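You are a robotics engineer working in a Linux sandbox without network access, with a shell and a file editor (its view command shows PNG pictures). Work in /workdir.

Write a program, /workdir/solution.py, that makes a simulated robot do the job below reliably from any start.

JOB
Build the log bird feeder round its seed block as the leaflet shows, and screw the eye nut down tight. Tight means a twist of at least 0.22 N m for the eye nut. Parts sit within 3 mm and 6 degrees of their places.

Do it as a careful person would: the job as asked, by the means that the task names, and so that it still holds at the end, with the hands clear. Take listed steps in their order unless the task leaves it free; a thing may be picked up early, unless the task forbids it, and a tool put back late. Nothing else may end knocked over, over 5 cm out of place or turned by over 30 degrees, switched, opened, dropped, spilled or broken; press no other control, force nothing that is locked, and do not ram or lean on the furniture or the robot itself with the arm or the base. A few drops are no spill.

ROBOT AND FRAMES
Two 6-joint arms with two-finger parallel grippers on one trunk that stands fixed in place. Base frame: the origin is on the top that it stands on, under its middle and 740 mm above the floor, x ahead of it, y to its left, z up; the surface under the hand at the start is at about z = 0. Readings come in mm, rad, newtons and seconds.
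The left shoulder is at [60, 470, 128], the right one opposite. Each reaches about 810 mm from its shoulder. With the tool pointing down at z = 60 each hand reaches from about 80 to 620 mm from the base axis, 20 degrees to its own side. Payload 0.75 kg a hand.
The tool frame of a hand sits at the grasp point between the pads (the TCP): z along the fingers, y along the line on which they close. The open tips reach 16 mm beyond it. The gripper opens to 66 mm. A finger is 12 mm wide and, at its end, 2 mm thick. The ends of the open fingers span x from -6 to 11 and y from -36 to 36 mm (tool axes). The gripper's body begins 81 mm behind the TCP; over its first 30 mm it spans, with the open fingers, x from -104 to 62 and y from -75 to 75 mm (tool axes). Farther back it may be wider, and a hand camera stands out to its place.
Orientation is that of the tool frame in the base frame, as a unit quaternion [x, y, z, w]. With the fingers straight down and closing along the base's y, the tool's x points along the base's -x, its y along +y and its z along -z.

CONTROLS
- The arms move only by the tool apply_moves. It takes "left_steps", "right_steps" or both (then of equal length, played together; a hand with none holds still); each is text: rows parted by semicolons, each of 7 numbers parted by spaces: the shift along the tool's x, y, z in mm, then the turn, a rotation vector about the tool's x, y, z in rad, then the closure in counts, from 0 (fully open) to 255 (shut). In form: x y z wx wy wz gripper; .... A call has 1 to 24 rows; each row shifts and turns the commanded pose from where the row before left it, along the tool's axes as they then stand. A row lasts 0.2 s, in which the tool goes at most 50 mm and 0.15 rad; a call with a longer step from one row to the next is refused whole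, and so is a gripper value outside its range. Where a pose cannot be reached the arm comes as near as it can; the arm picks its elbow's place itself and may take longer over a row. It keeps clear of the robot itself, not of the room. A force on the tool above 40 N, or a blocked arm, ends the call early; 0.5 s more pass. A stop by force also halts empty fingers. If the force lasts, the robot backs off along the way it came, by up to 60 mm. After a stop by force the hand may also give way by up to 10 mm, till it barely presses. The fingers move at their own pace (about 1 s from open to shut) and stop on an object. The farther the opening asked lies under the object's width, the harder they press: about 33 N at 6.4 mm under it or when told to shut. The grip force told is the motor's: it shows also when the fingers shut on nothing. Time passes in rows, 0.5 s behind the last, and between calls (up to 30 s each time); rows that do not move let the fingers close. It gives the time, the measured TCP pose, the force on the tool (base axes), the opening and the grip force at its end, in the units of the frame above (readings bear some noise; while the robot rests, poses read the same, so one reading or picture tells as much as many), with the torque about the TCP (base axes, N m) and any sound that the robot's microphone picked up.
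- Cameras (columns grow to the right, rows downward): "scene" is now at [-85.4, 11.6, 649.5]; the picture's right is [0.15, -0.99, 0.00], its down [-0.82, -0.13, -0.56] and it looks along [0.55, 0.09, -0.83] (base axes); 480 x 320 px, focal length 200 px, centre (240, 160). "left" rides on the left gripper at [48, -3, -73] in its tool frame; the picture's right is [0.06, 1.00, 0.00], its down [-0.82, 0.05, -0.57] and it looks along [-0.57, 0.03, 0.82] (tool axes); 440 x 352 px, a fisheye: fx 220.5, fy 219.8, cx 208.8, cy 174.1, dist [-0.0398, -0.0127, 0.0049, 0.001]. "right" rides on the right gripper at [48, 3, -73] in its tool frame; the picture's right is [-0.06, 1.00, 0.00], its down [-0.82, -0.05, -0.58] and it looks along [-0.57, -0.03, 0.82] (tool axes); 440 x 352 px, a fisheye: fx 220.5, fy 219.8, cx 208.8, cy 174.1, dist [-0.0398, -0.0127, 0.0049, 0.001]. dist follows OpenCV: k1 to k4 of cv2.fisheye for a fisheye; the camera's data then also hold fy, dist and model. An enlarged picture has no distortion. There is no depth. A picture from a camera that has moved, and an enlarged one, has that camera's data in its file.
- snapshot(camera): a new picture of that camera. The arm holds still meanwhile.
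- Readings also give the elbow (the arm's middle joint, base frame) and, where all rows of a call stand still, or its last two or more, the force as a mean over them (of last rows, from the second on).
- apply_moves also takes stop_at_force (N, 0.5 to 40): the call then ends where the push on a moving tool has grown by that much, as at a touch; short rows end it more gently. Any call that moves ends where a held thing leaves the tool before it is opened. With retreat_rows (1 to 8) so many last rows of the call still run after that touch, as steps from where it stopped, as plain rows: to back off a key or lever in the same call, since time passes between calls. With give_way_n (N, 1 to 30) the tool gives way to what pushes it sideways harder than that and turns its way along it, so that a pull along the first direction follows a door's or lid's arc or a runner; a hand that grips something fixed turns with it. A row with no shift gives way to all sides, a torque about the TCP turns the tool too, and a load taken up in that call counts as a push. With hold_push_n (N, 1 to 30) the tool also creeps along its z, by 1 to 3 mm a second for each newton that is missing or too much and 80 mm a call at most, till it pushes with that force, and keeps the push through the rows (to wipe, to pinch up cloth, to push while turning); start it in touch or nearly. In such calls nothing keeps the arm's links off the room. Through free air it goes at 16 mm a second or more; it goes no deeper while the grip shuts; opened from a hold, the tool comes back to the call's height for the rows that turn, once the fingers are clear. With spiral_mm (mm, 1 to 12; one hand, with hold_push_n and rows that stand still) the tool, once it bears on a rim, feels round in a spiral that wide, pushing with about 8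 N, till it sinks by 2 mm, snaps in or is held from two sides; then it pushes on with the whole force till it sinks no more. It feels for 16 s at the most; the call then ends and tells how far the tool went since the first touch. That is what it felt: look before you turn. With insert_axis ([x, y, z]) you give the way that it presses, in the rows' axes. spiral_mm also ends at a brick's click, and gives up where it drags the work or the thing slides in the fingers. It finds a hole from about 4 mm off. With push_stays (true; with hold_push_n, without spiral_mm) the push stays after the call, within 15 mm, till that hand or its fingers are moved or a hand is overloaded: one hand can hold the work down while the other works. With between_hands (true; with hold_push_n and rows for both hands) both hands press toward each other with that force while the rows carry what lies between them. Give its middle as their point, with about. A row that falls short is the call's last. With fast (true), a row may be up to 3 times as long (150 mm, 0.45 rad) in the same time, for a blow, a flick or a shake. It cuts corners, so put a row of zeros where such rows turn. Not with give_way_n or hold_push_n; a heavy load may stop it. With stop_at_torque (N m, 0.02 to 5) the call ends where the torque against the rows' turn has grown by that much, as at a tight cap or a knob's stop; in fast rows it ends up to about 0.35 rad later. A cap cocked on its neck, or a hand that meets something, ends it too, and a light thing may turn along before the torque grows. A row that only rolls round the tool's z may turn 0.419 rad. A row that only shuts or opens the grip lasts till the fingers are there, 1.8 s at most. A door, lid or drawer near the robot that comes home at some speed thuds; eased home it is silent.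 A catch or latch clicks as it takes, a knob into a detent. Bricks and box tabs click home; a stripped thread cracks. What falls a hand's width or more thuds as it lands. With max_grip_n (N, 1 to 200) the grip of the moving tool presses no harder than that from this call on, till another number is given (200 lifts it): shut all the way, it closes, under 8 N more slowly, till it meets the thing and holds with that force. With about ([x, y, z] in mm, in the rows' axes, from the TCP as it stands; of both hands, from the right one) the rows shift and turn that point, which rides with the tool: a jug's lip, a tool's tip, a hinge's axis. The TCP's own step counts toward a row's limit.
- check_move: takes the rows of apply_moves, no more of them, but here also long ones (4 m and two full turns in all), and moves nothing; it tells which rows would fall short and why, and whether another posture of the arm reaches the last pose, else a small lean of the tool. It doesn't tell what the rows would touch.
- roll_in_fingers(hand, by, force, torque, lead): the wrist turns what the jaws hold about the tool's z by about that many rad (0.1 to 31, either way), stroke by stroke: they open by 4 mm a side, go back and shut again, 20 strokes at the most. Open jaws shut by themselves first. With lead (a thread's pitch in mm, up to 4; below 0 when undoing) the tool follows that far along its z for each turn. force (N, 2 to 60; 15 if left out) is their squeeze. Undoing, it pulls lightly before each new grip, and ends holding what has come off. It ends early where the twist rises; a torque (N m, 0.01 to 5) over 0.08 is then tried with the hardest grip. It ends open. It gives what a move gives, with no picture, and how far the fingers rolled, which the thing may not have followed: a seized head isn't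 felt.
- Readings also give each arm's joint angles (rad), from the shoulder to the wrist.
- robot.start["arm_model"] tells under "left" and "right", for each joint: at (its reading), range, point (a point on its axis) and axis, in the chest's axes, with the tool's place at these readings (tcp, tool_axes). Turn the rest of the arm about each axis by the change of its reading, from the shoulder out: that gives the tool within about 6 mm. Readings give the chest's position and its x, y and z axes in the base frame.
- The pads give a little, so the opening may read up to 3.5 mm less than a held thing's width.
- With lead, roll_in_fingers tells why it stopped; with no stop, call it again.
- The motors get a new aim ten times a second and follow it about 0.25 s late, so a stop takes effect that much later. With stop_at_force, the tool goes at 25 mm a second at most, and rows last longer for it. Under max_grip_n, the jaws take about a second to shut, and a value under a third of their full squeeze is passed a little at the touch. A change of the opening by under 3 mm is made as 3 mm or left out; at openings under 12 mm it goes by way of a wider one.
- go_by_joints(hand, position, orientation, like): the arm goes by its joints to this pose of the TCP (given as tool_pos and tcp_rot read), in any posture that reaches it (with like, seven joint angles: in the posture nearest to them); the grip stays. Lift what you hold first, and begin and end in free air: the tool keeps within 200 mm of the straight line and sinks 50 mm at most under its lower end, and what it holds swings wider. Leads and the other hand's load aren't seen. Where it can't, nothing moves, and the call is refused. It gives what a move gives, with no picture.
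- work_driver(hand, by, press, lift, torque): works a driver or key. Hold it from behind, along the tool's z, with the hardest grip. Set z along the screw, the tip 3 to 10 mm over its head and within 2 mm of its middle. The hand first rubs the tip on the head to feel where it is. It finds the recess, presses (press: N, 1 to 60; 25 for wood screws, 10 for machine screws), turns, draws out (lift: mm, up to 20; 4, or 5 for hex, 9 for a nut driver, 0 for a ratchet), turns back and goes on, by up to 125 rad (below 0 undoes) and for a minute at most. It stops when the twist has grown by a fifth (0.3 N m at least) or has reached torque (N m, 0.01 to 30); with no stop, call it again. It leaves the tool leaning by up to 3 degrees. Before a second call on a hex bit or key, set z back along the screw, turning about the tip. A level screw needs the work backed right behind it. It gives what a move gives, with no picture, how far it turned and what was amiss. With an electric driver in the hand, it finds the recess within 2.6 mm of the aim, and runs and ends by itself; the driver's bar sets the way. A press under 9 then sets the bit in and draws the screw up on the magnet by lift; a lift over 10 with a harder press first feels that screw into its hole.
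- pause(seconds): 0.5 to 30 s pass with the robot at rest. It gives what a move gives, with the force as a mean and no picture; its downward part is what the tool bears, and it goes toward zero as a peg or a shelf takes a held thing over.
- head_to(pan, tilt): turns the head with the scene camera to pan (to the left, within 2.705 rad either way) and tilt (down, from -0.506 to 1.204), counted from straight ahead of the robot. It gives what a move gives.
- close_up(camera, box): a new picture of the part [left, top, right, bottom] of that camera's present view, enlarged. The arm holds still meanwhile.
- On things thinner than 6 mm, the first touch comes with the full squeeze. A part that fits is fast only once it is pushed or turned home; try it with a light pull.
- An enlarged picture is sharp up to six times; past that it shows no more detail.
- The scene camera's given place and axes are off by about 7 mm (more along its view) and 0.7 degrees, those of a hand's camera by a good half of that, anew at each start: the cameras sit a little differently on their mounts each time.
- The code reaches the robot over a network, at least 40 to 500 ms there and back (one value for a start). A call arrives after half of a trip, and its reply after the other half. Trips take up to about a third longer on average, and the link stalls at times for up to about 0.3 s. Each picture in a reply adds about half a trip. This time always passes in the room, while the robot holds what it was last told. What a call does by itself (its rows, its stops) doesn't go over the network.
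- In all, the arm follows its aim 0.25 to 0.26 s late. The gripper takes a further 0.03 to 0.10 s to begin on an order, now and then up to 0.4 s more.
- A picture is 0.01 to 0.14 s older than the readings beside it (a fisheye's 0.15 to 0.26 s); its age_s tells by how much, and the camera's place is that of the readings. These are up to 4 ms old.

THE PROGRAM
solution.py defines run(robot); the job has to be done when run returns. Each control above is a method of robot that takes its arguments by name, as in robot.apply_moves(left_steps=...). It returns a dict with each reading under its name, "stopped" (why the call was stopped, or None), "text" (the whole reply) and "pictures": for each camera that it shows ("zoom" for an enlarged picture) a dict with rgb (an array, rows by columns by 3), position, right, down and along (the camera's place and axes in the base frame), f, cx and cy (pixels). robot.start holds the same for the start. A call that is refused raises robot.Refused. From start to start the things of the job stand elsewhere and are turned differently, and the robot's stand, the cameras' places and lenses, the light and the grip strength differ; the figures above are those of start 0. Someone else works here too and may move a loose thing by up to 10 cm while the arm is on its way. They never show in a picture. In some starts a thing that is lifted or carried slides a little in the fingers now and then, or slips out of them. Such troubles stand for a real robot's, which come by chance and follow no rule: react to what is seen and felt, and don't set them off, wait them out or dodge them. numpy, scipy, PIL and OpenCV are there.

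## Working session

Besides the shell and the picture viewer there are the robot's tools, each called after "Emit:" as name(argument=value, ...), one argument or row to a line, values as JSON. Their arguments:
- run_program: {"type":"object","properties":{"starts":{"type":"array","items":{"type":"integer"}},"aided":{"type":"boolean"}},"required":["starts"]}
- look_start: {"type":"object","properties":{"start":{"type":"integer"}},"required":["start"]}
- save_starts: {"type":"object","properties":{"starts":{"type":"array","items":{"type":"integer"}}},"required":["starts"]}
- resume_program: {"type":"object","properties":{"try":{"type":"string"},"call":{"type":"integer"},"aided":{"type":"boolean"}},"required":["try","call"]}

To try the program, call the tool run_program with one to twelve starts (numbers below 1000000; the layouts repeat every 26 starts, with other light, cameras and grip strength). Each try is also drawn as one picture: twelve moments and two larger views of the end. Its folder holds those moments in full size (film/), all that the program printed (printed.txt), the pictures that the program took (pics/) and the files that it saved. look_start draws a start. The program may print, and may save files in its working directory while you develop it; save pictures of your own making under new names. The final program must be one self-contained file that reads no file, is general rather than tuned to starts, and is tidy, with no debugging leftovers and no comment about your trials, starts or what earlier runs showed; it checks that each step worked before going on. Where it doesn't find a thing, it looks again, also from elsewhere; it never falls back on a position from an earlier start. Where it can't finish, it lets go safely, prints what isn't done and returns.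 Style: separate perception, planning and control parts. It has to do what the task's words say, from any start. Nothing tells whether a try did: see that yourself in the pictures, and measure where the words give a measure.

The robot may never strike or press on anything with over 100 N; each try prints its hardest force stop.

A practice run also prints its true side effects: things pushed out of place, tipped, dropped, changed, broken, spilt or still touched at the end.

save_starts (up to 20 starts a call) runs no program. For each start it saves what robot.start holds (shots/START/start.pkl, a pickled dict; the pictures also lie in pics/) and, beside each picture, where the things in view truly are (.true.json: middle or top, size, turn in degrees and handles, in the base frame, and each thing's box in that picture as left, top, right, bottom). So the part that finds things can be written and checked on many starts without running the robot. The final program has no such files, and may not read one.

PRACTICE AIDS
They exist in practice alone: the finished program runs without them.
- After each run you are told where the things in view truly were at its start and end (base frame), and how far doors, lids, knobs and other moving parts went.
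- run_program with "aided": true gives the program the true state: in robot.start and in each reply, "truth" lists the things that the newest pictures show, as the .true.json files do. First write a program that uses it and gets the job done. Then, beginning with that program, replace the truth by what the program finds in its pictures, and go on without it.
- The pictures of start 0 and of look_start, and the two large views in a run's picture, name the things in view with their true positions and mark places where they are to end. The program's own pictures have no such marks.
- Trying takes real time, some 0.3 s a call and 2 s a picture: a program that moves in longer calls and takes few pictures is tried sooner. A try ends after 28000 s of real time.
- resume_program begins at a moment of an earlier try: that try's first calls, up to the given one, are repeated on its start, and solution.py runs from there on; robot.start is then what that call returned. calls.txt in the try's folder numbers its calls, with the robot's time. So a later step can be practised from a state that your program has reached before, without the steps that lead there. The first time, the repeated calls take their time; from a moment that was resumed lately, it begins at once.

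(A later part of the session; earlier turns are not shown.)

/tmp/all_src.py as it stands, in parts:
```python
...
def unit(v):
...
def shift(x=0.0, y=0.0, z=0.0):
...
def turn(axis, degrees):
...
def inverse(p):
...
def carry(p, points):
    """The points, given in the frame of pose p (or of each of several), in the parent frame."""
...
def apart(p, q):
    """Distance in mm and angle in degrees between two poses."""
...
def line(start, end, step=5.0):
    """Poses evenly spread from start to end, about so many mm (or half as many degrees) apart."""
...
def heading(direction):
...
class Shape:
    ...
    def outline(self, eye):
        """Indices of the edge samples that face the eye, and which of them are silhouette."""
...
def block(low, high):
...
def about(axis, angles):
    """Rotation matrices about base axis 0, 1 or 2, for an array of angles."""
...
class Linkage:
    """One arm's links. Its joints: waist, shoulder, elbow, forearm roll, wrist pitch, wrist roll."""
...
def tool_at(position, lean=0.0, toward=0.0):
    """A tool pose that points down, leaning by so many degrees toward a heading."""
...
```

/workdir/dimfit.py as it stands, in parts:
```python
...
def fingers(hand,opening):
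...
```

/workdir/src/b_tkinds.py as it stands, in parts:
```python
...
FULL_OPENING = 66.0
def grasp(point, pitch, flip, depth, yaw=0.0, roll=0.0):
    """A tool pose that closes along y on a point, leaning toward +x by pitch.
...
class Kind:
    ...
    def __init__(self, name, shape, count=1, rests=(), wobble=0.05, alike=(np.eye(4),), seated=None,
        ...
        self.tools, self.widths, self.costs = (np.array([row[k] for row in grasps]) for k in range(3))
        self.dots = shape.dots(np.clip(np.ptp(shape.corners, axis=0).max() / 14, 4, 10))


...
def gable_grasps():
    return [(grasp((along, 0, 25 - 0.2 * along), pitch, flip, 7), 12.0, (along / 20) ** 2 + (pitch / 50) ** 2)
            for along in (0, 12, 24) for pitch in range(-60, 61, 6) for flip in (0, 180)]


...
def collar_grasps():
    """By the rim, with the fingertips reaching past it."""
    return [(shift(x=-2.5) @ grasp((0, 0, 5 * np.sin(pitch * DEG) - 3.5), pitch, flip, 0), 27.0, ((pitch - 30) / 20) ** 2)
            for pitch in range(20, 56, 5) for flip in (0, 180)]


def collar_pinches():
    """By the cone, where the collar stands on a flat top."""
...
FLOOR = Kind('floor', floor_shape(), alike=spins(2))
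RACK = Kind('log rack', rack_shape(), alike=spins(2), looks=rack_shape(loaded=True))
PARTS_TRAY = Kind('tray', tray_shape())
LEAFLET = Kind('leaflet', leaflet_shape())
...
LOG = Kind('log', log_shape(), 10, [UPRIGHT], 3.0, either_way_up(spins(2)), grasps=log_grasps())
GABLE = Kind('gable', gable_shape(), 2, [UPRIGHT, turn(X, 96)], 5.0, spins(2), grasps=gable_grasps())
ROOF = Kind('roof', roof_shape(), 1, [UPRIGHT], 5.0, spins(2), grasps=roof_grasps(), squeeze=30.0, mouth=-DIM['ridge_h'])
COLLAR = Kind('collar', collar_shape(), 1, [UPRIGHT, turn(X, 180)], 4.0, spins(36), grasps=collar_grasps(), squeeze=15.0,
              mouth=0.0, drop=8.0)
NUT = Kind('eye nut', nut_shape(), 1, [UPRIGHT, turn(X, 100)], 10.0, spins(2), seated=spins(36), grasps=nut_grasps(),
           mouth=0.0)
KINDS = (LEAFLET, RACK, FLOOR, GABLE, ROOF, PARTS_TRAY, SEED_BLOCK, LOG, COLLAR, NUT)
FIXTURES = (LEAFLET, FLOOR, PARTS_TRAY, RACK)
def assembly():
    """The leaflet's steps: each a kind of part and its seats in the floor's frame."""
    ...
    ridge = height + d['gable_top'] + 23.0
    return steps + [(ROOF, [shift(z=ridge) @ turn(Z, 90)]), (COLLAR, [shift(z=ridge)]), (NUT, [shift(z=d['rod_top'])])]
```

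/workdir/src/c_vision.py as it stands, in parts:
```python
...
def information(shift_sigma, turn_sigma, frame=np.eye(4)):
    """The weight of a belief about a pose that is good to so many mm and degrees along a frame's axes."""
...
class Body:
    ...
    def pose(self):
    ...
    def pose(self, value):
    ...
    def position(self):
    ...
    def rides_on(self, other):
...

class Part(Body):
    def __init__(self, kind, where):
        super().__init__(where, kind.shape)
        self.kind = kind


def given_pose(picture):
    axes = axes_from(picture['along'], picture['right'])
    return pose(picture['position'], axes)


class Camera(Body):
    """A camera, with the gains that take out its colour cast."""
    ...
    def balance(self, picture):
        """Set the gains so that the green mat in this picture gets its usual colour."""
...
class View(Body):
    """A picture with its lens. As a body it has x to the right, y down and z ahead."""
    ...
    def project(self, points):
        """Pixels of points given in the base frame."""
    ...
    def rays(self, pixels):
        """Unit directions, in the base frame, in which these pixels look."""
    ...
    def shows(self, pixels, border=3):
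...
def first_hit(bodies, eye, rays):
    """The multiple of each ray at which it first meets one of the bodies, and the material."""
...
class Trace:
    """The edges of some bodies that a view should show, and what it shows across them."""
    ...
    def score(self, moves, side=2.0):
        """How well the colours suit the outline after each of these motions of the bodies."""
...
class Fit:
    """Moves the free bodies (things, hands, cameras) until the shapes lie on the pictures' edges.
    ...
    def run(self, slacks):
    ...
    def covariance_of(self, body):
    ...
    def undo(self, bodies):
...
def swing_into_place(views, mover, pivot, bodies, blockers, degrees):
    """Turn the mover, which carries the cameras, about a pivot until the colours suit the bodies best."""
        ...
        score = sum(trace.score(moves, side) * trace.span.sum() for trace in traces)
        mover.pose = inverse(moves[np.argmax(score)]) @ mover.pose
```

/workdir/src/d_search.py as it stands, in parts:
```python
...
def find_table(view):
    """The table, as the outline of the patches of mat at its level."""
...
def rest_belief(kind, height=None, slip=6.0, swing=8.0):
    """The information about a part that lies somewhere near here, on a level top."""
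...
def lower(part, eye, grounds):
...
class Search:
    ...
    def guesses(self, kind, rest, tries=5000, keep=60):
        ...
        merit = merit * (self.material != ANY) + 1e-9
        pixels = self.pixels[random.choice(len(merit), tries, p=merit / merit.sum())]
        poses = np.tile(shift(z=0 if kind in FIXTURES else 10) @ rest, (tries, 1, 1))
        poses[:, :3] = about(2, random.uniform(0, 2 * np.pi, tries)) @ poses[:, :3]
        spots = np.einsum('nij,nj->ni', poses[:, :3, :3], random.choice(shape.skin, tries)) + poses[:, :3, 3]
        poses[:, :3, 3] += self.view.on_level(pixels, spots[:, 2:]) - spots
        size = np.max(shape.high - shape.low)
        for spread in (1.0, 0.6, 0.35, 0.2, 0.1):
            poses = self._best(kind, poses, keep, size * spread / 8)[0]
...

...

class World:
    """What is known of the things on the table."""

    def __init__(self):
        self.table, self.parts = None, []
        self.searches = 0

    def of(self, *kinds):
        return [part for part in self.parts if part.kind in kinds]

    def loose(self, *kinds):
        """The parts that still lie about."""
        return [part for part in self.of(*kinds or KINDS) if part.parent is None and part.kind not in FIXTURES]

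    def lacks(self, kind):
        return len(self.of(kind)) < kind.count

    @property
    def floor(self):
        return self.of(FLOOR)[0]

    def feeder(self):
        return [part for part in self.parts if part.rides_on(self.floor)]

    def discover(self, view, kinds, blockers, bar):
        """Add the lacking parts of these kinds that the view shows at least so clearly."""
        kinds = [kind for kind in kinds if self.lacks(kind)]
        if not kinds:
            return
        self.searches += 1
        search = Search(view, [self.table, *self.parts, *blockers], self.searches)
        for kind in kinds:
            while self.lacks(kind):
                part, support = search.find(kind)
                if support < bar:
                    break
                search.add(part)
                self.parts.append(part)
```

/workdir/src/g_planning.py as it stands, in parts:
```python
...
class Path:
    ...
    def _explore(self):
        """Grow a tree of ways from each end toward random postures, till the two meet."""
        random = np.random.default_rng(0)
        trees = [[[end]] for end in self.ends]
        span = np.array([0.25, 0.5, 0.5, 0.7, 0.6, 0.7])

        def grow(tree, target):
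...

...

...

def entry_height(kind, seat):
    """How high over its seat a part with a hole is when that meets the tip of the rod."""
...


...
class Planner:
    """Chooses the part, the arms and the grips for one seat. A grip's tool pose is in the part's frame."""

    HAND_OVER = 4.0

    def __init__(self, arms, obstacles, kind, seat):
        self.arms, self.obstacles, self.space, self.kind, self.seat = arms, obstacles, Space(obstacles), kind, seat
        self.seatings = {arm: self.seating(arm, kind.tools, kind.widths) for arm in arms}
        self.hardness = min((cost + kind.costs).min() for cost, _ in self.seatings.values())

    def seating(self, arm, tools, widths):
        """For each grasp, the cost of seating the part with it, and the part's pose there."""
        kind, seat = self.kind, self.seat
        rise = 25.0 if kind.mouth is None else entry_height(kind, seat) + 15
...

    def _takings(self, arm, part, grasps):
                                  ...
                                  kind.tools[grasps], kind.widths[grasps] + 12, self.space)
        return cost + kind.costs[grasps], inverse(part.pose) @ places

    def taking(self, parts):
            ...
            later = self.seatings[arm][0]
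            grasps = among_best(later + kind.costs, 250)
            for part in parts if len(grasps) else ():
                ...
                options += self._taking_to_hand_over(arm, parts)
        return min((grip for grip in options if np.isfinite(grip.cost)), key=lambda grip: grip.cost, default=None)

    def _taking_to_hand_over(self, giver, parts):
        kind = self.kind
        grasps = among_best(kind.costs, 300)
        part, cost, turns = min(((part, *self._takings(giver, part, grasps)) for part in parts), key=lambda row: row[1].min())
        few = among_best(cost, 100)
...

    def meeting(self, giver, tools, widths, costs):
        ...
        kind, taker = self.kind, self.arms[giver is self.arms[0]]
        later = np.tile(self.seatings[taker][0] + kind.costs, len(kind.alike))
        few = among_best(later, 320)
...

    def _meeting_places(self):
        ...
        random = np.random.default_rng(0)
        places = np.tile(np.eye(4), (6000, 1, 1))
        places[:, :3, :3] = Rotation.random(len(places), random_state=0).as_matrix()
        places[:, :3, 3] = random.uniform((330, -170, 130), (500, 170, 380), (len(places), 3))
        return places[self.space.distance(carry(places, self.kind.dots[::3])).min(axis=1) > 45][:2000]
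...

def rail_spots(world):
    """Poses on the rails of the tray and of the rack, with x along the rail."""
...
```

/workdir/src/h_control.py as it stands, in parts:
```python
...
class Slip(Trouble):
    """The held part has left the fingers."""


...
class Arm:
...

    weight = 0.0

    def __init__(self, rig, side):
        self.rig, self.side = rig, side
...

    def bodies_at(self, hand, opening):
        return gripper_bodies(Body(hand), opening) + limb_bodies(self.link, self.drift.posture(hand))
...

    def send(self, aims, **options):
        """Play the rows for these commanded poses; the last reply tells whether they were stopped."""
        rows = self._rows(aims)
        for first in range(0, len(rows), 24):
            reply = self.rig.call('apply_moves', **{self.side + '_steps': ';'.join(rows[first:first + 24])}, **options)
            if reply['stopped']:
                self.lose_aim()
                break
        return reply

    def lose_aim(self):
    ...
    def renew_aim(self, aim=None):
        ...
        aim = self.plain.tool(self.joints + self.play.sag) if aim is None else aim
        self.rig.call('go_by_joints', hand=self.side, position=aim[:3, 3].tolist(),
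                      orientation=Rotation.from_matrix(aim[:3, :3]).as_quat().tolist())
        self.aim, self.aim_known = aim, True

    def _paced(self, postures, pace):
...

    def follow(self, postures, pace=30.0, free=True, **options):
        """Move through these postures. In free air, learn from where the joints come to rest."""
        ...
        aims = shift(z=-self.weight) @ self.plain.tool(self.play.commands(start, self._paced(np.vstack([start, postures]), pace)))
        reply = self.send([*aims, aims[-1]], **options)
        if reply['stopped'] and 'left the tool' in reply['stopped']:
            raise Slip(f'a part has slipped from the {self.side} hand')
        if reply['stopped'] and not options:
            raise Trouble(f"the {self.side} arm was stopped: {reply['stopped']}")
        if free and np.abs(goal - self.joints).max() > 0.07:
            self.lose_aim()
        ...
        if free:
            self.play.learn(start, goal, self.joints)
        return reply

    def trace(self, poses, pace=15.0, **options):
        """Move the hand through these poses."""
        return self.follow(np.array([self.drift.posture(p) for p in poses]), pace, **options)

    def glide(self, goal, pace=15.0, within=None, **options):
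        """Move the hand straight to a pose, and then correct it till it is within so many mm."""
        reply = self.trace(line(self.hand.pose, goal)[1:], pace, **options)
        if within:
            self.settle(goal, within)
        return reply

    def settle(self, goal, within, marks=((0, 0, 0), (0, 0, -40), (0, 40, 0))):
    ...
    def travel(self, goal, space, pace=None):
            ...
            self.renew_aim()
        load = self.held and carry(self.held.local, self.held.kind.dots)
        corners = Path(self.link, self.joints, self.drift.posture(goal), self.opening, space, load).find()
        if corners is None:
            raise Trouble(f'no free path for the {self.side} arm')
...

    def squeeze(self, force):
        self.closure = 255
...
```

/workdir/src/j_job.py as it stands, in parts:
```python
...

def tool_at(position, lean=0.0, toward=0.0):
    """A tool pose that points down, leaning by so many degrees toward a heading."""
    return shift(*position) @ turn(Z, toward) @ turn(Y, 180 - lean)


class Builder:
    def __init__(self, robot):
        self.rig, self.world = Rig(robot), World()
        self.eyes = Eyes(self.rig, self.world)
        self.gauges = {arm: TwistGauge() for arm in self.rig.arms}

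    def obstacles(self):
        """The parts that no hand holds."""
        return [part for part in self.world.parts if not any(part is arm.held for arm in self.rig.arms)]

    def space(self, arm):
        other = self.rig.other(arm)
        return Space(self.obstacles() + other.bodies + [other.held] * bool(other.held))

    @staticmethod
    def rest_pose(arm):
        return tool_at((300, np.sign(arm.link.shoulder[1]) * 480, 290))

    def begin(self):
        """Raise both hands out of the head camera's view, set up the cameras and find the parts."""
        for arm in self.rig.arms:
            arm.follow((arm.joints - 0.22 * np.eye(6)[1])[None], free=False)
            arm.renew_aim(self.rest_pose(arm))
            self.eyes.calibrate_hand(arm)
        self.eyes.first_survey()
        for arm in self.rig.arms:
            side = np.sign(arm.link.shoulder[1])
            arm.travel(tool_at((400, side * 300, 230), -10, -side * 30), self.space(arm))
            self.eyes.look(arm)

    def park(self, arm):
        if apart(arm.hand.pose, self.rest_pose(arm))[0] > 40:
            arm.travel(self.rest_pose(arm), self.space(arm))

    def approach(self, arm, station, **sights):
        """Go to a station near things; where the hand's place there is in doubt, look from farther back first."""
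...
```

```bash
cd /workdir && cp -r src src_ctx5 && python3 - <<'E'
import re
def sub(path,old,new,count=1):
    s=open(path).read()
    assert s.count(old)>=1,(path,old)
    open(path,'w').write(s.replace(old,new,count))

# ---------------- kinds
p='src/b_tkinds.py'
sub(p,"""        self.dots = shape.dots(np.clip(np.ptp(shape.corners, axis=0).max() / 14, 4, 10))
""","""        self.centre, self.size = (shape.low + shape.high) / 2, np.max(shape.high - shape.low)
        self.dots = shape.dots(np.clip(self.size / 14, 4, 10))
""")
sub(p,"""    return [(grasp((along, 0, 25 - 0.2 * along), pitch, flip, 7), 12.0, (along / 20) ** 2 + (pitch / 50) ** 2)
            for along in (0, 12, 24) for pitch in range(-60, 61, 6) for flip in (0, 180)]
""","""    by_faces = [(grasp((along, 0, 25 - 0.2 * along), pitch, flip, 7), 12.0, (along / 20) ** 2 + (pitch / 50) ** 2)
                for along in (0, 12, 24) for pitch in range(-60, 61, 6) for flip in (0, 180)]
    by_peak = [(grasp((0, 0, 19.5), pitch, flip, 3, roll=roll), 60.0, 4.0 + (pitch / 20) ** 2)
               for roll in (-90, -84, 84, 90) for pitch in range(-30, 31, 10) for flip in (0, 180)]
    return by_faces + by_peak
""")
sub(p,'''    """By the rim, with the fingertips reaching past it."""
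    return [(shift(x=-2.5) @ grasp((0, 0, 5 * np.sin(pitch * DEG) - 3.5), pitch, flip, 0), 27.0, ((pitch - 30) / 20) ** 2)
            for pitch in range(20, 56, 5) for flip in (0, 180)]
''','''    """By the rim, with the fingertips reaching past it."""
    from_above = [(shift(x=-2.5) @ grasp((0, 0, 5 * np.sin(pitch * DEG) - 3.5), pitch, flip, 0), 27.0, ((pitch - 30) / 20) ** 2)
                  for pitch in range(20, 56, 5) for flip in (0, 180)]
    from_below = [(grasp((0, 0, 2), pitch, flip, 2), 27.0, 3.0) for pitch in (150, 165, 180) for flip in (0, 180)]
    return from_above + from_below
''')
sub(p,"""    return steps + [(ROOF, [shift(z=ridge) @ turn(Z, 90)]), (COLLAR, [shift(z=ridge)]), (NUT, [shift(z=d['rod_top'])])]
""","""    return steps + [(ROOF, [shift(z=ridge) @ turn(Z, 90)]), (COLLAR, [shift(z=ridge)]), (NUT, [shift(z=d['rod_top'])])]


STEPS = assembly()
""")

# ---------------- vision
p='src/c_vision.py'
sub(p,'''class Part(Body):
    def __init__(self, kind, where):
        super().__init__(where, kind.shape)
        self.kind = kind
''','''class Part(Body):
    """A thing on the table. It is sure while it has been seen well enough to act on."""

    def __init__(self, kind, where):
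        super().__init__(where, kind.shape)
        self.kind, self.sure = kind, kind in FIXTURES

    @property
    def middle(self):
        return carry(self.pose, self.kind.centre)
''')
sub(p,'''        mover.pose = inverse(moves[np.argmax(score)]) @ mover.pose
''','''        mover.pose = inverse(moves[np.argmax(score)]) @ mover.pose


def best_slide(view, bodies, blockers, frame, reach, degrees):
    """Where the colours suit some bodies best, as the first one slides and turns in a frame's x-y plane.

    Returns that pose of the first body, and by how much it suits better than the present one.
    """
    mover, start = bodies[0], bodies[0].pose
    steps = np.linspace(-reach, reach, 2 * min(int(reach / 3), 16) + 1)
    moves = np.array([shift(*frame[:3, :2] @ step) for step in itertools.product(steps, steps)])
    angles = np.linspace(-degrees, degrees, 2 * int(degrees / 6) + 1)
    turned = [frame @ turn(Z, angle) @ inverse(frame) @ start for angle in angles]
    scores = []
    for where in turned:
        mover.pose = where
        scores.append(Trace(view, bodies, blockers, thin=3).score(moves, 4.0))
    mover.pose = start
    k, m = np.unravel_index(np.argmax(scores), np.shape(scores))
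    return moves[m] @ turned[k], scores[k][m] - scores[len(angles) // 2][len(moves) // 2]


def best_fit(sights, part, starts, belief):
    """Fit a part from each of these poses, and leave it where most of its edges are found; a tie goes to the first."""
    options = []
    for start in starts:
        part.pose = start
        fit = Fit([(view, [part], blockers) for view, _, blockers in sights], {part: belief}).run((4.0, 2.0, 1.2))
        share, length = fit.support(part, creases=True)
        options.append(((share - 0.25 + 0.02 * (not options)) * length, part.pose, fit.support(part)))
    _, part.pose, support = max(options, key=lambda option: option[0])
    return support
''')

# ---------------- search
p='src/d_search.py'
sub(p,"""        pixels = self.pixels[random.choice(len(merit), tries, p=merit / merit.sum())]
        poses = np.tile(shift(z=0 if kind in FIXTURES else 10) @ rest, (tries, 1, 1))
""","""        picks = random.choice(len(merit), tries, p=merit / merit.sum())
        pixels, poses = self.pixels[picks], np.tile(rest, (tries, 1, 1))
        if kind not in FIXTURES:
            behind = self.view.position[2] + self.rays[picks, 2] * np.minimum(self.reach[picks], 1e4)
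            poses[:, 2, 3] += np.where(np.arange(tries) % 3, 10, np.clip(behind, 0, 200))
""")
sub(p,"""        size = np.max(shape.high - shape.low)
        for spread""","""        size = kind.size
        for spread""")
s=open(p).read()
s=s[:s.index('class World:')]+'''class World:
    """What is known of the things on the table. It is stale when something is not where it was."""

    def __init__(self):
        self.table, self.parts, self.stale = None, [], False
        self.last_seen, self.searches = {}, 0

    def of(self, *kinds):
        return [part for part in self.parts if part.kind in kinds]

    def loose(self, *kinds):
        """The parts that still lie about."""
        return [part for part in self.of(*kinds or KINDS) if part.parent is None and part.kind not in FIXTURES]

    def lacks(self, kind):
        return len(self.of(kind)) < kind.count

    @property
    def floor(self):
        return self.of(FLOOR)[0]

    def feeder(self):
        """The floor, and the parts that sit on it."""
        return [self.floor] + [part for part in self.parts if part.parent is self.floor]

    def on_seat(self, kind, seat):
        return [part for part in self.of(kind) if part.parent is self.floor and apart(part.local, seat)[0] < 14]

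    def open_steps(self):
        """The steps that have empty seats: each a kind of part and those seats."""
        steps = [(kind, [seat for seat in seats if not self.on_seat(kind, seat)]) for kind, seats in STEPS]
        return [step for step in steps if step[1]]

    def doubt_top(self):
        """Cast doubt on the parts of the last step that has been begun."""
        layers = [[part for seat in seats for part in self.on_seat(kind, seat)] for kind, seats in STEPS]
        for part in next((layer for layer in layers[::-1] if layer), ()):
            part.sure = False

    def forget(self, part):
        self.last_seen[part.kind] = part.middle
        self.parts.remove(part)

    def discover(self, view, kinds, blockers, bars):
        """Add and return the lacking parts of these kinds that the view shows; the bars are ever lower shares of outline."""
        count = len(self.parts)
        for bar in bars:
            lacking = [kind for kind in kinds if self.lacks(kind)]
            self.searches += 1
            search = lacking and Search(view, [self.table, *self.parts, *blockers], self.searches)
            for kind in lacking:
                while self.lacks(kind):
                    part, support = search.find(kind)
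                    if support < bar:
                        break
                    search.add(part)
                    self.parts.append(part)
        return self.parts[count:]


'''
open(p,'w').write(s)
E
cat > src/i_looks.py <<'E'
# ======================================================================================
# Perception: looking through the robot's cameras
# ======================================================================================

class Eyes:
    """Takes pictures, and brings the world and the hands into line with them."""

    BARS = (0.72, 0.66, 0.6, 0.52)

    def __init__(self, rig, world):
        self.rig, self.world = rig, world
        self.head = self.wide = None

    def _picture(self, camera, box=None):
        if box is None:
            return self.rig.call('snapshot', camera=camera)['pictures'][camera]
        return self.rig.call('close_up', camera=camera, box=[int(edge) for edge in box])['pictures']['zoom']

    def _close_view(self, name, whole, centre, radius):
        """An enlarged view of a ball of space, from the camera that took the whole view."""
        middle = whole.project(centre)
        half = max(radius * whole.focal[0] / np.linalg.norm(centre - whole.position), 27)
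        half = np.minimum(np.array([1.5 if name == 'scene' else 1, 1]) * int(min(half, 130)), whole.size // 2)
        middle = np.clip(middle, half, whole.size - half).round()
        return View(self._picture(name, [*(middle - half), *(middle + half)]), whole.parent)

    def _panorama(self):
        """Six enlarged pictures of the table, joined into one view."""
        tile = np.array([3, 2]) * min(int(self.wide.focal[0] / 5), 53)
        top = self.wide.project(np.array([760.0, 0, 70]))[1]
        corner = np.clip([self.wide.size[0] / 2 - 1.5 * tile[0], top], 0, self.wide.size - tile * (3, 2)).astype(int)
        rows = [[self._picture('scene', [*(corner + tile * (i, j)), *(corner + tile * (i + 1, j + 1))])
                 for i in range(3)] for j in range(2)]
        joined = np.vstack([np.hstack([picture['rgb'] for picture in row]) for row in rows])
        return View(dict(rows[0][0], rgb=joined), self.head)

    def _robot_in(self, view):
        """The bodies of the robot that may show in a view."""
        own = [arm.palm for arm in self.rig.arms if view.rides_on(arm.hand)]
        return [body for body in self.rig.bodies() if body not in own]

    def blockers(self, view):
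        """All that may hide something from a view."""
        return [self.world.table, *self.world.parts, *self._robot_in(view)]

    def calibrate_hand(self, arm):
        """Find where the hand's camera sits, from the fingertips at several openings."""
        arm.camera.balance(self._picture(arm.side))
        sights = []
        for opening in (25.0, 45.0, FULL_OPENING):
            arm.spread(opening)
            view = View(self._picture(arm.side, (100, 80, 320, 300)), arm.camera)
            sights.append((view, arm.tips, arm.roots))
        Fit(sights, {arm.camera: information(4.0, 0.4)}).run((16, 12, 8, 5, 3, 2, 1, 1))

    def first_survey(self):
        """Find all things from the head; turn it and start anew while one of the fixtures is missing."""
        for pan, tilt in ((0.0, 0.9), (0.1, 0.82), (-0.1, 0.96)):
            self.rig.call('head_to', pan=pan, tilt=tilt)
            self._survey_anew()
            if not any(self.world.lacks(kind) for kind in FIXTURES):
                return
        if self.world.lacks(FLOOR):
            raise Trouble('the feeder floor is not in sight')

    def _survey_anew(self):
        """Set up the head camera by the things that stand on the table, and find the parts."""
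        world, picture = self.world, self._picture('scene')
        self.head = Camera(given_pose(picture))
        self.head.balance(picture)
        self.wide = View(picture, self.head)
        view = self._panorama()
        world.table, world.parts = find_table(self.wide), []
        if not world.discover(view, (RACK, FLOOR), self.rig.bodies(), (0.7, 0.6, 0.5)):
            return
        ahead = self.head.pose[:3, 2]
        along = shift(*(ahead * np.mean([part.position[2] for part in world.parts]) / -ahead[2]))
        for body in (self.head, *world.parts):
            body.pose = along @ body.pose
        self._settle(view, world.parts, [], information(12.0, 0.7))
        world.table = find_table(self.wide)
        for leaflet in world.discover(self.wide, (LEAFLET,), self.rig.bodies(), (0.75, 0.6, 0.4)):
            lower(leaflet, self.head.position, [])
        world.discover(view, KINDS[1:], self.rig.bodies(), self.BARS)
        for tray in world.of(PARTS_TRAY):
            if sum(carry(inverse(tray.pose), gable.position)[1] for gable in world.of(GABLE) if gable.pose[2, 2] > 0.9) > 0:
                tray.pose = tray.pose @ turn(Z, 180)
        self._settle(view, world.of(*KINDS[1:]), world.of(FLOOR, RACK, PARTS_TRAY), information(5.0, 0.5))
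        for part in world.of(LOG, GABLE, ROOF):
            part.sure = part.pose[2, 2] > 0.9 and part.position[2] > DIM['rail_top'] + 5

    def _settle(self, view, parts, grounds, head_belief=None):
        """Put these parts down on the grounds, and fit them (and perhaps the head camera) to a view."""
        for part in sorted(parts, key=lambda part: part.kind not in FIXTURES):
            lower(part, view.position, grounds)
        free = {part: rest_belief(part.kind) for part in parts}
        if head_belief is not None:
            free[self.head] = head_belief
        Fit([(view, parts, self.blockers(view))], free).run((4.0, 2.0, 1.5))

    def _discover(self, view, kinds, bars):
        """Add and return the lacking parts of these kinds that a view shows."""
        grounds = [part for part in self.world.parts if part.sure and part.kind is not LEAFLET]
        found = self.world.discover(view, kinds, self._robot_in(view), bars)
        if found:
            self._settle(view, found, grounds)
        return found

    def survey(self):
        """From the head: follow the feeder if it has moved, forget what has gone and find what is lacking."""
        world, view = self.world, self._panorama()
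        parts, feeder = world.loose(), world.feeder()
        free = {part: rest_belief(part.kind, slip=3.0, swing=3.0) for part in (*parts, world.floor)}
        free[self.head] = information(2.5, 0.2)
        fit = Fit([(view, [*parts, *feeder, *world.of(RACK, PARTS_TRAY)], self.blockers(view))], free).run((4.0, 2.0, 1.5))
        gone = [part for part in parts if fit.support(part)[0] < 0.45 and fit.support(part)[1] > 0.8 * part.kind.size]
        share = fit.support(*feeder)[0]
        for part in gone:
            world.forget(part)
        if share < 0.55:
            self._follow_feeder(view, share)
        self._discover(view, [kind for kind in KINDS if kind not in FIXTURES], self.BARS)
        world.stale = False

    def _follow_feeder(self, view, share):
        """Seek the feeder round its last place; take the new place if more of its outline shows there."""
        feeder, blockers = self.world.feeder(), self.blockers(view)
        floor, before = feeder[0], feeder[0].pose
        floor.pose = best_slide(view, feeder, blockers, before, 112.0, 90.0)[0]
        fit = Fit([(view, feeder, blockers)], {floor: rest_belief(FLOOR)}).run((6.0, 3.0, 1.5))
        if fit.support(*feeder)[0] < share + 0.05:
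            floor.pose = before

    def explore(self, arm, kind, place):
        """From the hand: find parts of a kind anew round a place. Those that are near enough become sure."""
        world = self.world
        for part in world.loose(kind):
            if not part.sure and np.linalg.norm(part.middle - place) < 30:
                world.forget(part)
        self.look(arm)
        view = View(self._picture(arm.side), arm.camera)
        for part in self._discover(view, [kind], self.BARS[::3]):
            if np.linalg.norm(part.middle - place) < 50 + kind.size / 4:
                rolls = [turn(X, angle) for angle in range(15, 180, 15)] if kind is LOG else ()
                part.sure = self.look(arm, part, close=(part.middle, 0.6 * kind.size + 15), variants=rolls) > 0.5
                if not part.sure:
                    world.forget(part)

    def _sight(self, view):
        """The parts that lie in a view, with all that may hide them."""
        parts = [part for part in self.world.parts if part.kind is not LEAFLET
                 and view.shows(view.project(carry(part.pose, part.kind.dots))).any()]
        return view, parts, self.blockers(view)

    def _belief(self, part):
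        """How firmly a part that is being worked on is taken to be where it was."""
        if part.parent is None:
            return rest_belief(part.kind, slip=4.0, swing=4.0)
        if part.parent is not self.world.floor:
            return information((1.5, 0.5, 1.5), (1.5, 3.0, 1.5), part.parent.pose)
        return information((0.3, 0.3, 1.0), (0.2, 0.2, 10.0)) if part.kind is NUT else information(2.0, 3.0)

    def look(self, arm, target=None, close=None, helper=None, head=None, variants=()):
        """Fit the hand, what it holds, the feeder and the target to new pictures; tell what share of the target shows.

        close and head are balls (centre, radius) to enlarge in the hand's and the head's camera; helper
        is the other arm, whose camera then looks too; variants are other turns that the target may have.
        """
        world, arms = self.world, [arm, helper] if helper else [arm]
        wholes = [View(self._picture(each.side), each.camera) for each in arms]
        closes = [self._close_view(each.side, whole, *close) for each, whole in zip(arms, wholes) if close]
        sights = [self._sight(view) for view in wholes + closes]
        from_head = [self._sight(self._close_view('scene', self.wide, *head))] if head else []
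        seen = list(dict.fromkeys(part for _, parts, _ in sights + from_head for part in parts))
        worked = [part for part in seen if part is target or any(part is each.held for each in self.rig.arms)]
        others = [part for part in world.loose() if part in seen and part is not target]
        free = {each.hand: np.linalg.inv(each.drift.doubt(each.joints)) for each in arms}
        free.update({part: information(2.0, 2.0) for part in others})
        free[world.floor] = information((2.0, 2.0, 0.1), (0.1, 0.1, 0.7))
        free.update({part: self._belief(part) for part in worked})
        if head:
            free[self.head] = information(2.5, 0.2)
        for each, whole in zip(arms, wholes):
            self._swing_hand(each, whole, seen)
        fit = Fit(sights + from_head, free).run((8.0, 4.0, 2.0, 1.2))
        supports, (share, length) = {part: fit.support(part) for part in seen}, fit.support(*seen)
        fit.undo(others + [self.head] * bool(head))
        if share < 0.38 and length > 200:
            fit.undo(free)
            raise Trouble(f'the {arm.side} camera does not show things where they should be')
        for each in arms:
            each.drift.learn(each.joints, each.hand.pose, fit.covariance_of(each.hand))
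        for part in others:
            if part.sure and supports[part][0] < 0.25 and supports[part][1] > 200:
                part.sure, world.stale = False, True
        for part in worked:
            if part.kind not in FIXTURES:
                supports[part] = self._reconsider(sights, part, supports[part], variants if part is target else ())
        if arm.held in seen and supports[arm.held][0] < 0.3 and supports[arm.held][1] > 200:
            raise Trouble(f'the {arm.held.kind.name} has shifted in the fingers')
        return supports.get(target, (0.0,))[0]

    def _swing_hand(self, arm, view, seen):
        """Where the hand's lean is in much doubt, find it roughly by the colours."""
        doubt = np.sqrt(np.diag(arm.drift.doubt(arm.joints))[3:].sum()) / DEG
        resting = [part for part in seen if not part.rides_on(arm.hand)]
        if doubt > 1.5 and resting:
            wrist = carry(arm.hand.pose, -150 * Z)
            swing_into_place([view], arm.hand, wrist, resting, self.blockers(view), min(2.5 * doubt, 7.0))

    def _reconsider(self, sights, part, support, variants):
        """Try a fitted part also where it may have slid or been pushed to, and in other turns; return its support."""
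        starts = [part.pose] + [part.pose @ variant for variant in variants]
        if part.parent in (None, self.world.floor):
            frame = pose(part.middle)
        else:
            frame = part.parent.pose @ turn(X, 90)
        if part.parent is not self.world.floor or part.kind.mouth is None:
            view, _, blockers = sights[0]
            reach, degrees = (15.0, 12.0) if support[0] > 0.5 else (24.0, 48.0)
            elsewhere, gain = best_slide(view, [part], blockers, frame, reach, degrees)
            starts += [elsewhere] * (gain > 0.05)
        return best_fit(sights, part, starts, self._belief(part)) if len(starts) > 1 else support


E
python3 - <<'E'
def sub(path,old,new,count=1):
    s=open(path).read()
    assert s.count(old)>=1,(path,old)
    open(path,'w').write(s.replace(old,new,count))
p='/workdir/src/i_looks.py'
sub(p,"starts += [elsewhere] * (gain > 0.05)","starts += [elsewhere] if gain > 0.05 else []")
p='/workdir/src/g_planning.py'
sub(p,'''    """Chooses the part, the arms and the grips for one seat. A grip's tool pose is in the part's frame."""

    HAND_OVER = 4.0

    def __init__(self, arms, obstacles, kind, seat):
        self.arms, self.obstacles, self.space, self.kind, self.seat = arms, obstacles, Space(obstacles), kind, seat
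''','''    """Chooses the part, the arms and the grips for one seat. A grip's tool pose is in the part's frame.

    With each retry the grasps' costs are shaken more, so that other ways get their turn.
    """

    HAND_OVER = 4.0

    def __init__(self, arms, obstacles, kind, seat, retry=0):
        self.arms, self.obstacles, self.space, self.kind, self.seat = arms, obstacles, Space(obstacles), kind, seat
        self.random = np.random.default_rng(retry)
        self.costs = kind.costs + self.random.uniform(0, min(retry, 4), len(kind.costs))
''')
sub(p,"return cost + kind.costs[grasps], inverse(part.pose) @ places","return cost + self.costs[grasps], inverse(part.pose) @ places")
sub(p,"grasps = among_best(later + kind.costs, 250)","grasps = among_best(later + self.costs, 250)")
sub(p,"grasps = among_best(kind.costs, 300)\n        part,","grasps = among_best(self.costs, 300)\n        part,")
sub(p,"self.seatings[taker][0] + kind.costs, len","self.seatings[taker][0] + self.costs, len")
sub(p,'''    def _taking_to_hand_over(self''','''    def lifting(self, parts):
        """The easiest grip on one of these parts, wherever it may lead; or None."""
        kind, options = self.kind, []
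        grasps = among_best(self.costs, 600)
        for arm, part in itertools.product(self.arms, parts):
            cost, turns = self._takings(arm, part, grasps)
            k = np.argmin(cost)
            options.append(Grip(cost[k], arm, part, turns[k] @ kind.tools[grasps[k]], kind.widths[grasps[k]]))
        return cheapest(options)

    def _taking_to_hand_over(self''')
sub(p,"return min((grip for grip in options if np.isfinite(grip.cost)), key=lambda grip: grip.cost, default=None)","return cheapest(options)")
sub(p,'''def entry_height(''','''def cheapest(grips):
    return min((grip for grip in grips if np.isfinite(grip.cost)), key=lambda grip: grip.cost, default=None)


def entry_height(''')
sub(p,'''        random = np.random.default_rng(0)
        places = np.tile(np.eye(4), (6000, 1, 1))
        places[:, :3, :3] = Rotation.random(len(places), random_state=0).as_matrix()
        places[:, :3, 3] = random.uniform(''','''        places = np.tile(np.eye(4), (6000, 1, 1))
        places[:, :3, :3] = Rotation.from_quat(self.random.normal(size=(len(places), 4))).as_matrix()
        places[:, :3, 3] = self.random.uniform(''')
sub(p,'''def rail_spots(world):''','''def tool_at(position, lean=0.0, toward=0.0):
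    """A tool pose that points down, leaning by so many degrees toward a heading."""
    return shift(*position) @ turn(Z, toward) @ turn(Y, 180 - lean)


def plan_view(arms, place, distance, space, blockers, random):
    """An arm, and a pose of its hand from which the camera sees a place past the fingers; or None."""
    turns = np.array([tool_at((0, 0, 0), lean, toward) @ turn(Z, flip)
                      for lean in range(0, 76, 15) for toward in range(0, 360, 20) for flip in (0, 180)])
    options = []
    for arm, farther in itertools.product(arms, (1.0, 1.3, 1.7)):
        camera, tools = arm.camera.local, turns.copy()
        gaze = unit(camera[:3, 2] - 0.3 * camera[:3, 1]) * distance * farther
        tools[:, :3, 3] = place - turns[:, :3, :3] @ (camera[:3, 3] + gaze)
        back = turns[:, :3, :3] @ -gaze
        postures, cost = strain(arm.link, tools)
        cost += ((np.arccos(unit(back)[:, 2]) / DEG - 30) / 20) ** 2 + 6 * (farther - 1) + random.uniform(0, 1, len(cost))
        cost += 8 * (first_hit(blockers, place, back)[0] < 1)
        cost += crowding(clearance(arm.link, postures, FULL_OPENING, space) / 3 - 4)
        options.append((cost.min(), arm, tools[np.argmin(cost)]))
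    cost, arm, tool = min(options, key=lambda option: option[0])
    return (arm, tool) if np.isfinite(cost) else None


def search_places(world, kind):
    """Places from which to search the whole table, those first that are near where such a part was."""
    start = world.last_seen.get(kind, (world.of(PARTS_TRAY) or [world.floor])[0].position)
    places = [np.array([x, y, 20.0]) for x in (400, 600) for y in range(-500, 501, 200)]
    return [np.array([*start[:2], 20.0])] + sorted(places, key=lambda place: np.linalg.norm(place - start))


def resting_places(arm, table, obstacles, random):
    """Poses in which an arm can lay what it holds on a level top with room round it, the easiest first."""
    kind, space, count = arm.held.kind, Space(obstacles), 4000
    places = random.choice(kind.rests, count) @ random.choice(kind.alike, count)
    places[:, :3] = about(2, random.uniform(0, 2 * np.pi, count)) @ places[:, :3]
    places[:, :2, 3] += random.uniform((340, -560), (660, 560), (count, 2))
    feet = carry(places, block(kind.shape.low - 8, kind.shape.high + 8)) * (1, 1, 0)
    reach = first_hit([table, *obstacles], 1e5 * Z, feet.reshape(-1, 3) - 1e5 * Z)[0].reshape(count, -1)
    ground = np.where(np.isfinite(reach), np.maximum(1 - reach, 0) * 1e5, 1e3)
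    places[:, 2, 3] += ground[:, 0]
    places = places[(np.ptp(ground, axis=1) < 1) & (ground[:, 0] < 15)]
    places = places[space.distance(carry(places, kind.dots[::2]) + 16 * Z).min(axis=1) > 14]
    tools = shift(z=kind.drop) @ places @ inverse(arm.held.local)
    stations = np.array([shift(z=25) @ tools, tools, tools @ shift(z=-BACK_OFF)])
    cost = stance_costs(arm.link, stations, min(arm.width + 10, FULL_OPENING), space)
    cost += np.linalg.norm(places[:, :3, 3] - arm.held.position, axis=1) / 150
    return places[among_best(cost, 8)]


def rail_spots(world):''')

p='/workdir/src/h_control.py'
sub(p,'''    """The held part has left the fingers."""
''','''    """The held part has left the fingers of an arm."""

    def __init__(self, arm):
        super().__init__(f'a part has slipped from the {arm.side} hand')
        self.arm = arm
''')
sub(p,"""    weight = 0.0

    def __init__(self, rig, side)""","""    def __init__(self, rig, side)""")
sub(p,"""        self.rig.call('go_by_joints', hand=self.side, position=aim[:3, 3].tolist(),
                      orientation=Rotation.from_matrix(aim[:3, :3]).as_quat().tolist())
        self.aim, self.aim_known = aim, True
""","""        like = np.zeros(7)
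        like[Linkage.REAL] = self.plain.postures(aim)[0]
        reply = self.rig.call('go_by_joints', hand=self.side, position=aim[:3, 3].tolist(),
                              orientation=Rotation.from_matrix(aim[:3, :3]).as_quat().tolist(), like=like.tolist())
        self.aim, self.aim_known = aim, True
        self._heed(reply)

    def _heed(self, reply):
        \"\"\"Raise the trouble, if any, that the reply to a move tells of.\"\"\"
        stopped = reply['stopped'] or ''
        if stopped:
            self.lose_aim()
        if self.held and ('left the tool' in stopped or self.opening < self.width - 5.5):
            raise Slip(self)
        if stopped:
            raise Trouble(f'the {self.side} arm was stopped: {stopped}')
""")
sub(p,'''    def send(self, aims, **options):
        """Play the rows for these commanded poses; the last reply tells whether they were stopped."""
        rows = self._rows(aims)
        for first in range(0, len(rows), 24):
            reply = self.rig.call('apply_moves', **{self.side + '_steps': ';'.join(rows[first:first + 24])}, **options)
            if reply['stopped']:
                self.lose_aim()
                break
        return reply
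''','''    def send(self, aims, **options):
        """Play the rows for these commanded poses."""
        rows = self._rows(aims)
        for first in range(0, len(rows), 24):
            self._heed(self.rig.call('apply_moves', **{self.side + '_steps': ';'.join(rows[first:first + 24])}, **options))
''')
sub(p,"def follow(self, postures, pace=30.0, free=True, **options):","def follow(self, postures, pace=30.0, free=True):")
sub(p,"""        reply = self.send([*aims, aims[-1]], **options)
        if reply['stopped'] and 'left the tool' in reply['stopped']:
            raise Slip(f'a part has slipped from the {self.side} hand')
        if reply['stopped'] and not options:
            raise Trouble(f"the {self.side} arm was stopped: {reply['stopped']}")
""","""        self.send([*aims, aims[-1]])
""")
sub(p,"""            self.play.learn(start, goal, self.joints)
        return reply
""","""            self.play.learn(start, goal, self.joints)
""")
sub(p,'''    def trace(self, poses, pace=15.0, **options):
        """Move the hand through these poses."""
        return self.follow(np.array([self.drift.posture(p) for p in poses]), pace, **options)

    def glide(self, goal, pace=15.0, within=None, **options):
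        """Move the hand straight to a pose, and then correct it till it is within so many mm."""
        reply = self.trace(line(self.hand.pose, goal)[1:], pace, **options)
        if within:
            self.settle(goal, within)
        return reply
''','''    def trace(self, poses, pace=15.0, free=True):
        """Move the hand through these poses."""
        self.follow(np.array([self.drift.posture(p) for p in poses]), pace, free)

    def glide(self, goal, pace=15.0, within=None, free=True):
        """Move the hand straight to a pose, and then correct it till it is within so many mm."""
        self.trace(line(self.hand.pose, goal)[1:], pace, free)
        if within:
            self.settle(goal, within)
''')
sub(p,"""        load = self.held and carry(self.held.local, self.held.kind.dots)
        corners = Path(self.link, self.joints, self.drift.posture(goal), self.opening, space, load).find()
""","""        corners = Path(self.link, self.joints, self.drift.posture(goal), self.opening, space, self.load()).find()
""")
sub(p,'''    def bodies_at(self, hand, opening):''','''    def load(self):
        """The dots of what the hand holds, in its own frame; or None."""
        return self.held and carry(self.held.local, self.held.kind.dots)

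    def bodies_at(self, hand, opening):''')
sub(p,'''    def squeeze(self, force):''','''    def let_go(self, room):
        """Open the fingers so much wider than the held part, and return that part."""
        part, self.held = self.held, None
        self.spread(self.width + room)
        return part

    def squeeze(self, force):''')
E
tail -c 300 src/h_control.py | cat -A | tail -5; tail -c 200 src/g_planning.py | cat -A | tail -4
```

```text
    def other(self, arm):$
        return self.arms[arm is self.arms[0]]$
$
    def bodies(self):$
        return [body for arm in self.arms for body in arm.bodies]$
turn(Z, -angles[first]) @ tools[k], 7.0), angles[last] - angles[first]))$
    return min((option for option in options if np.isfinite(option[0].cost)), key=lambda option: option[0].cost, default=None)$
```

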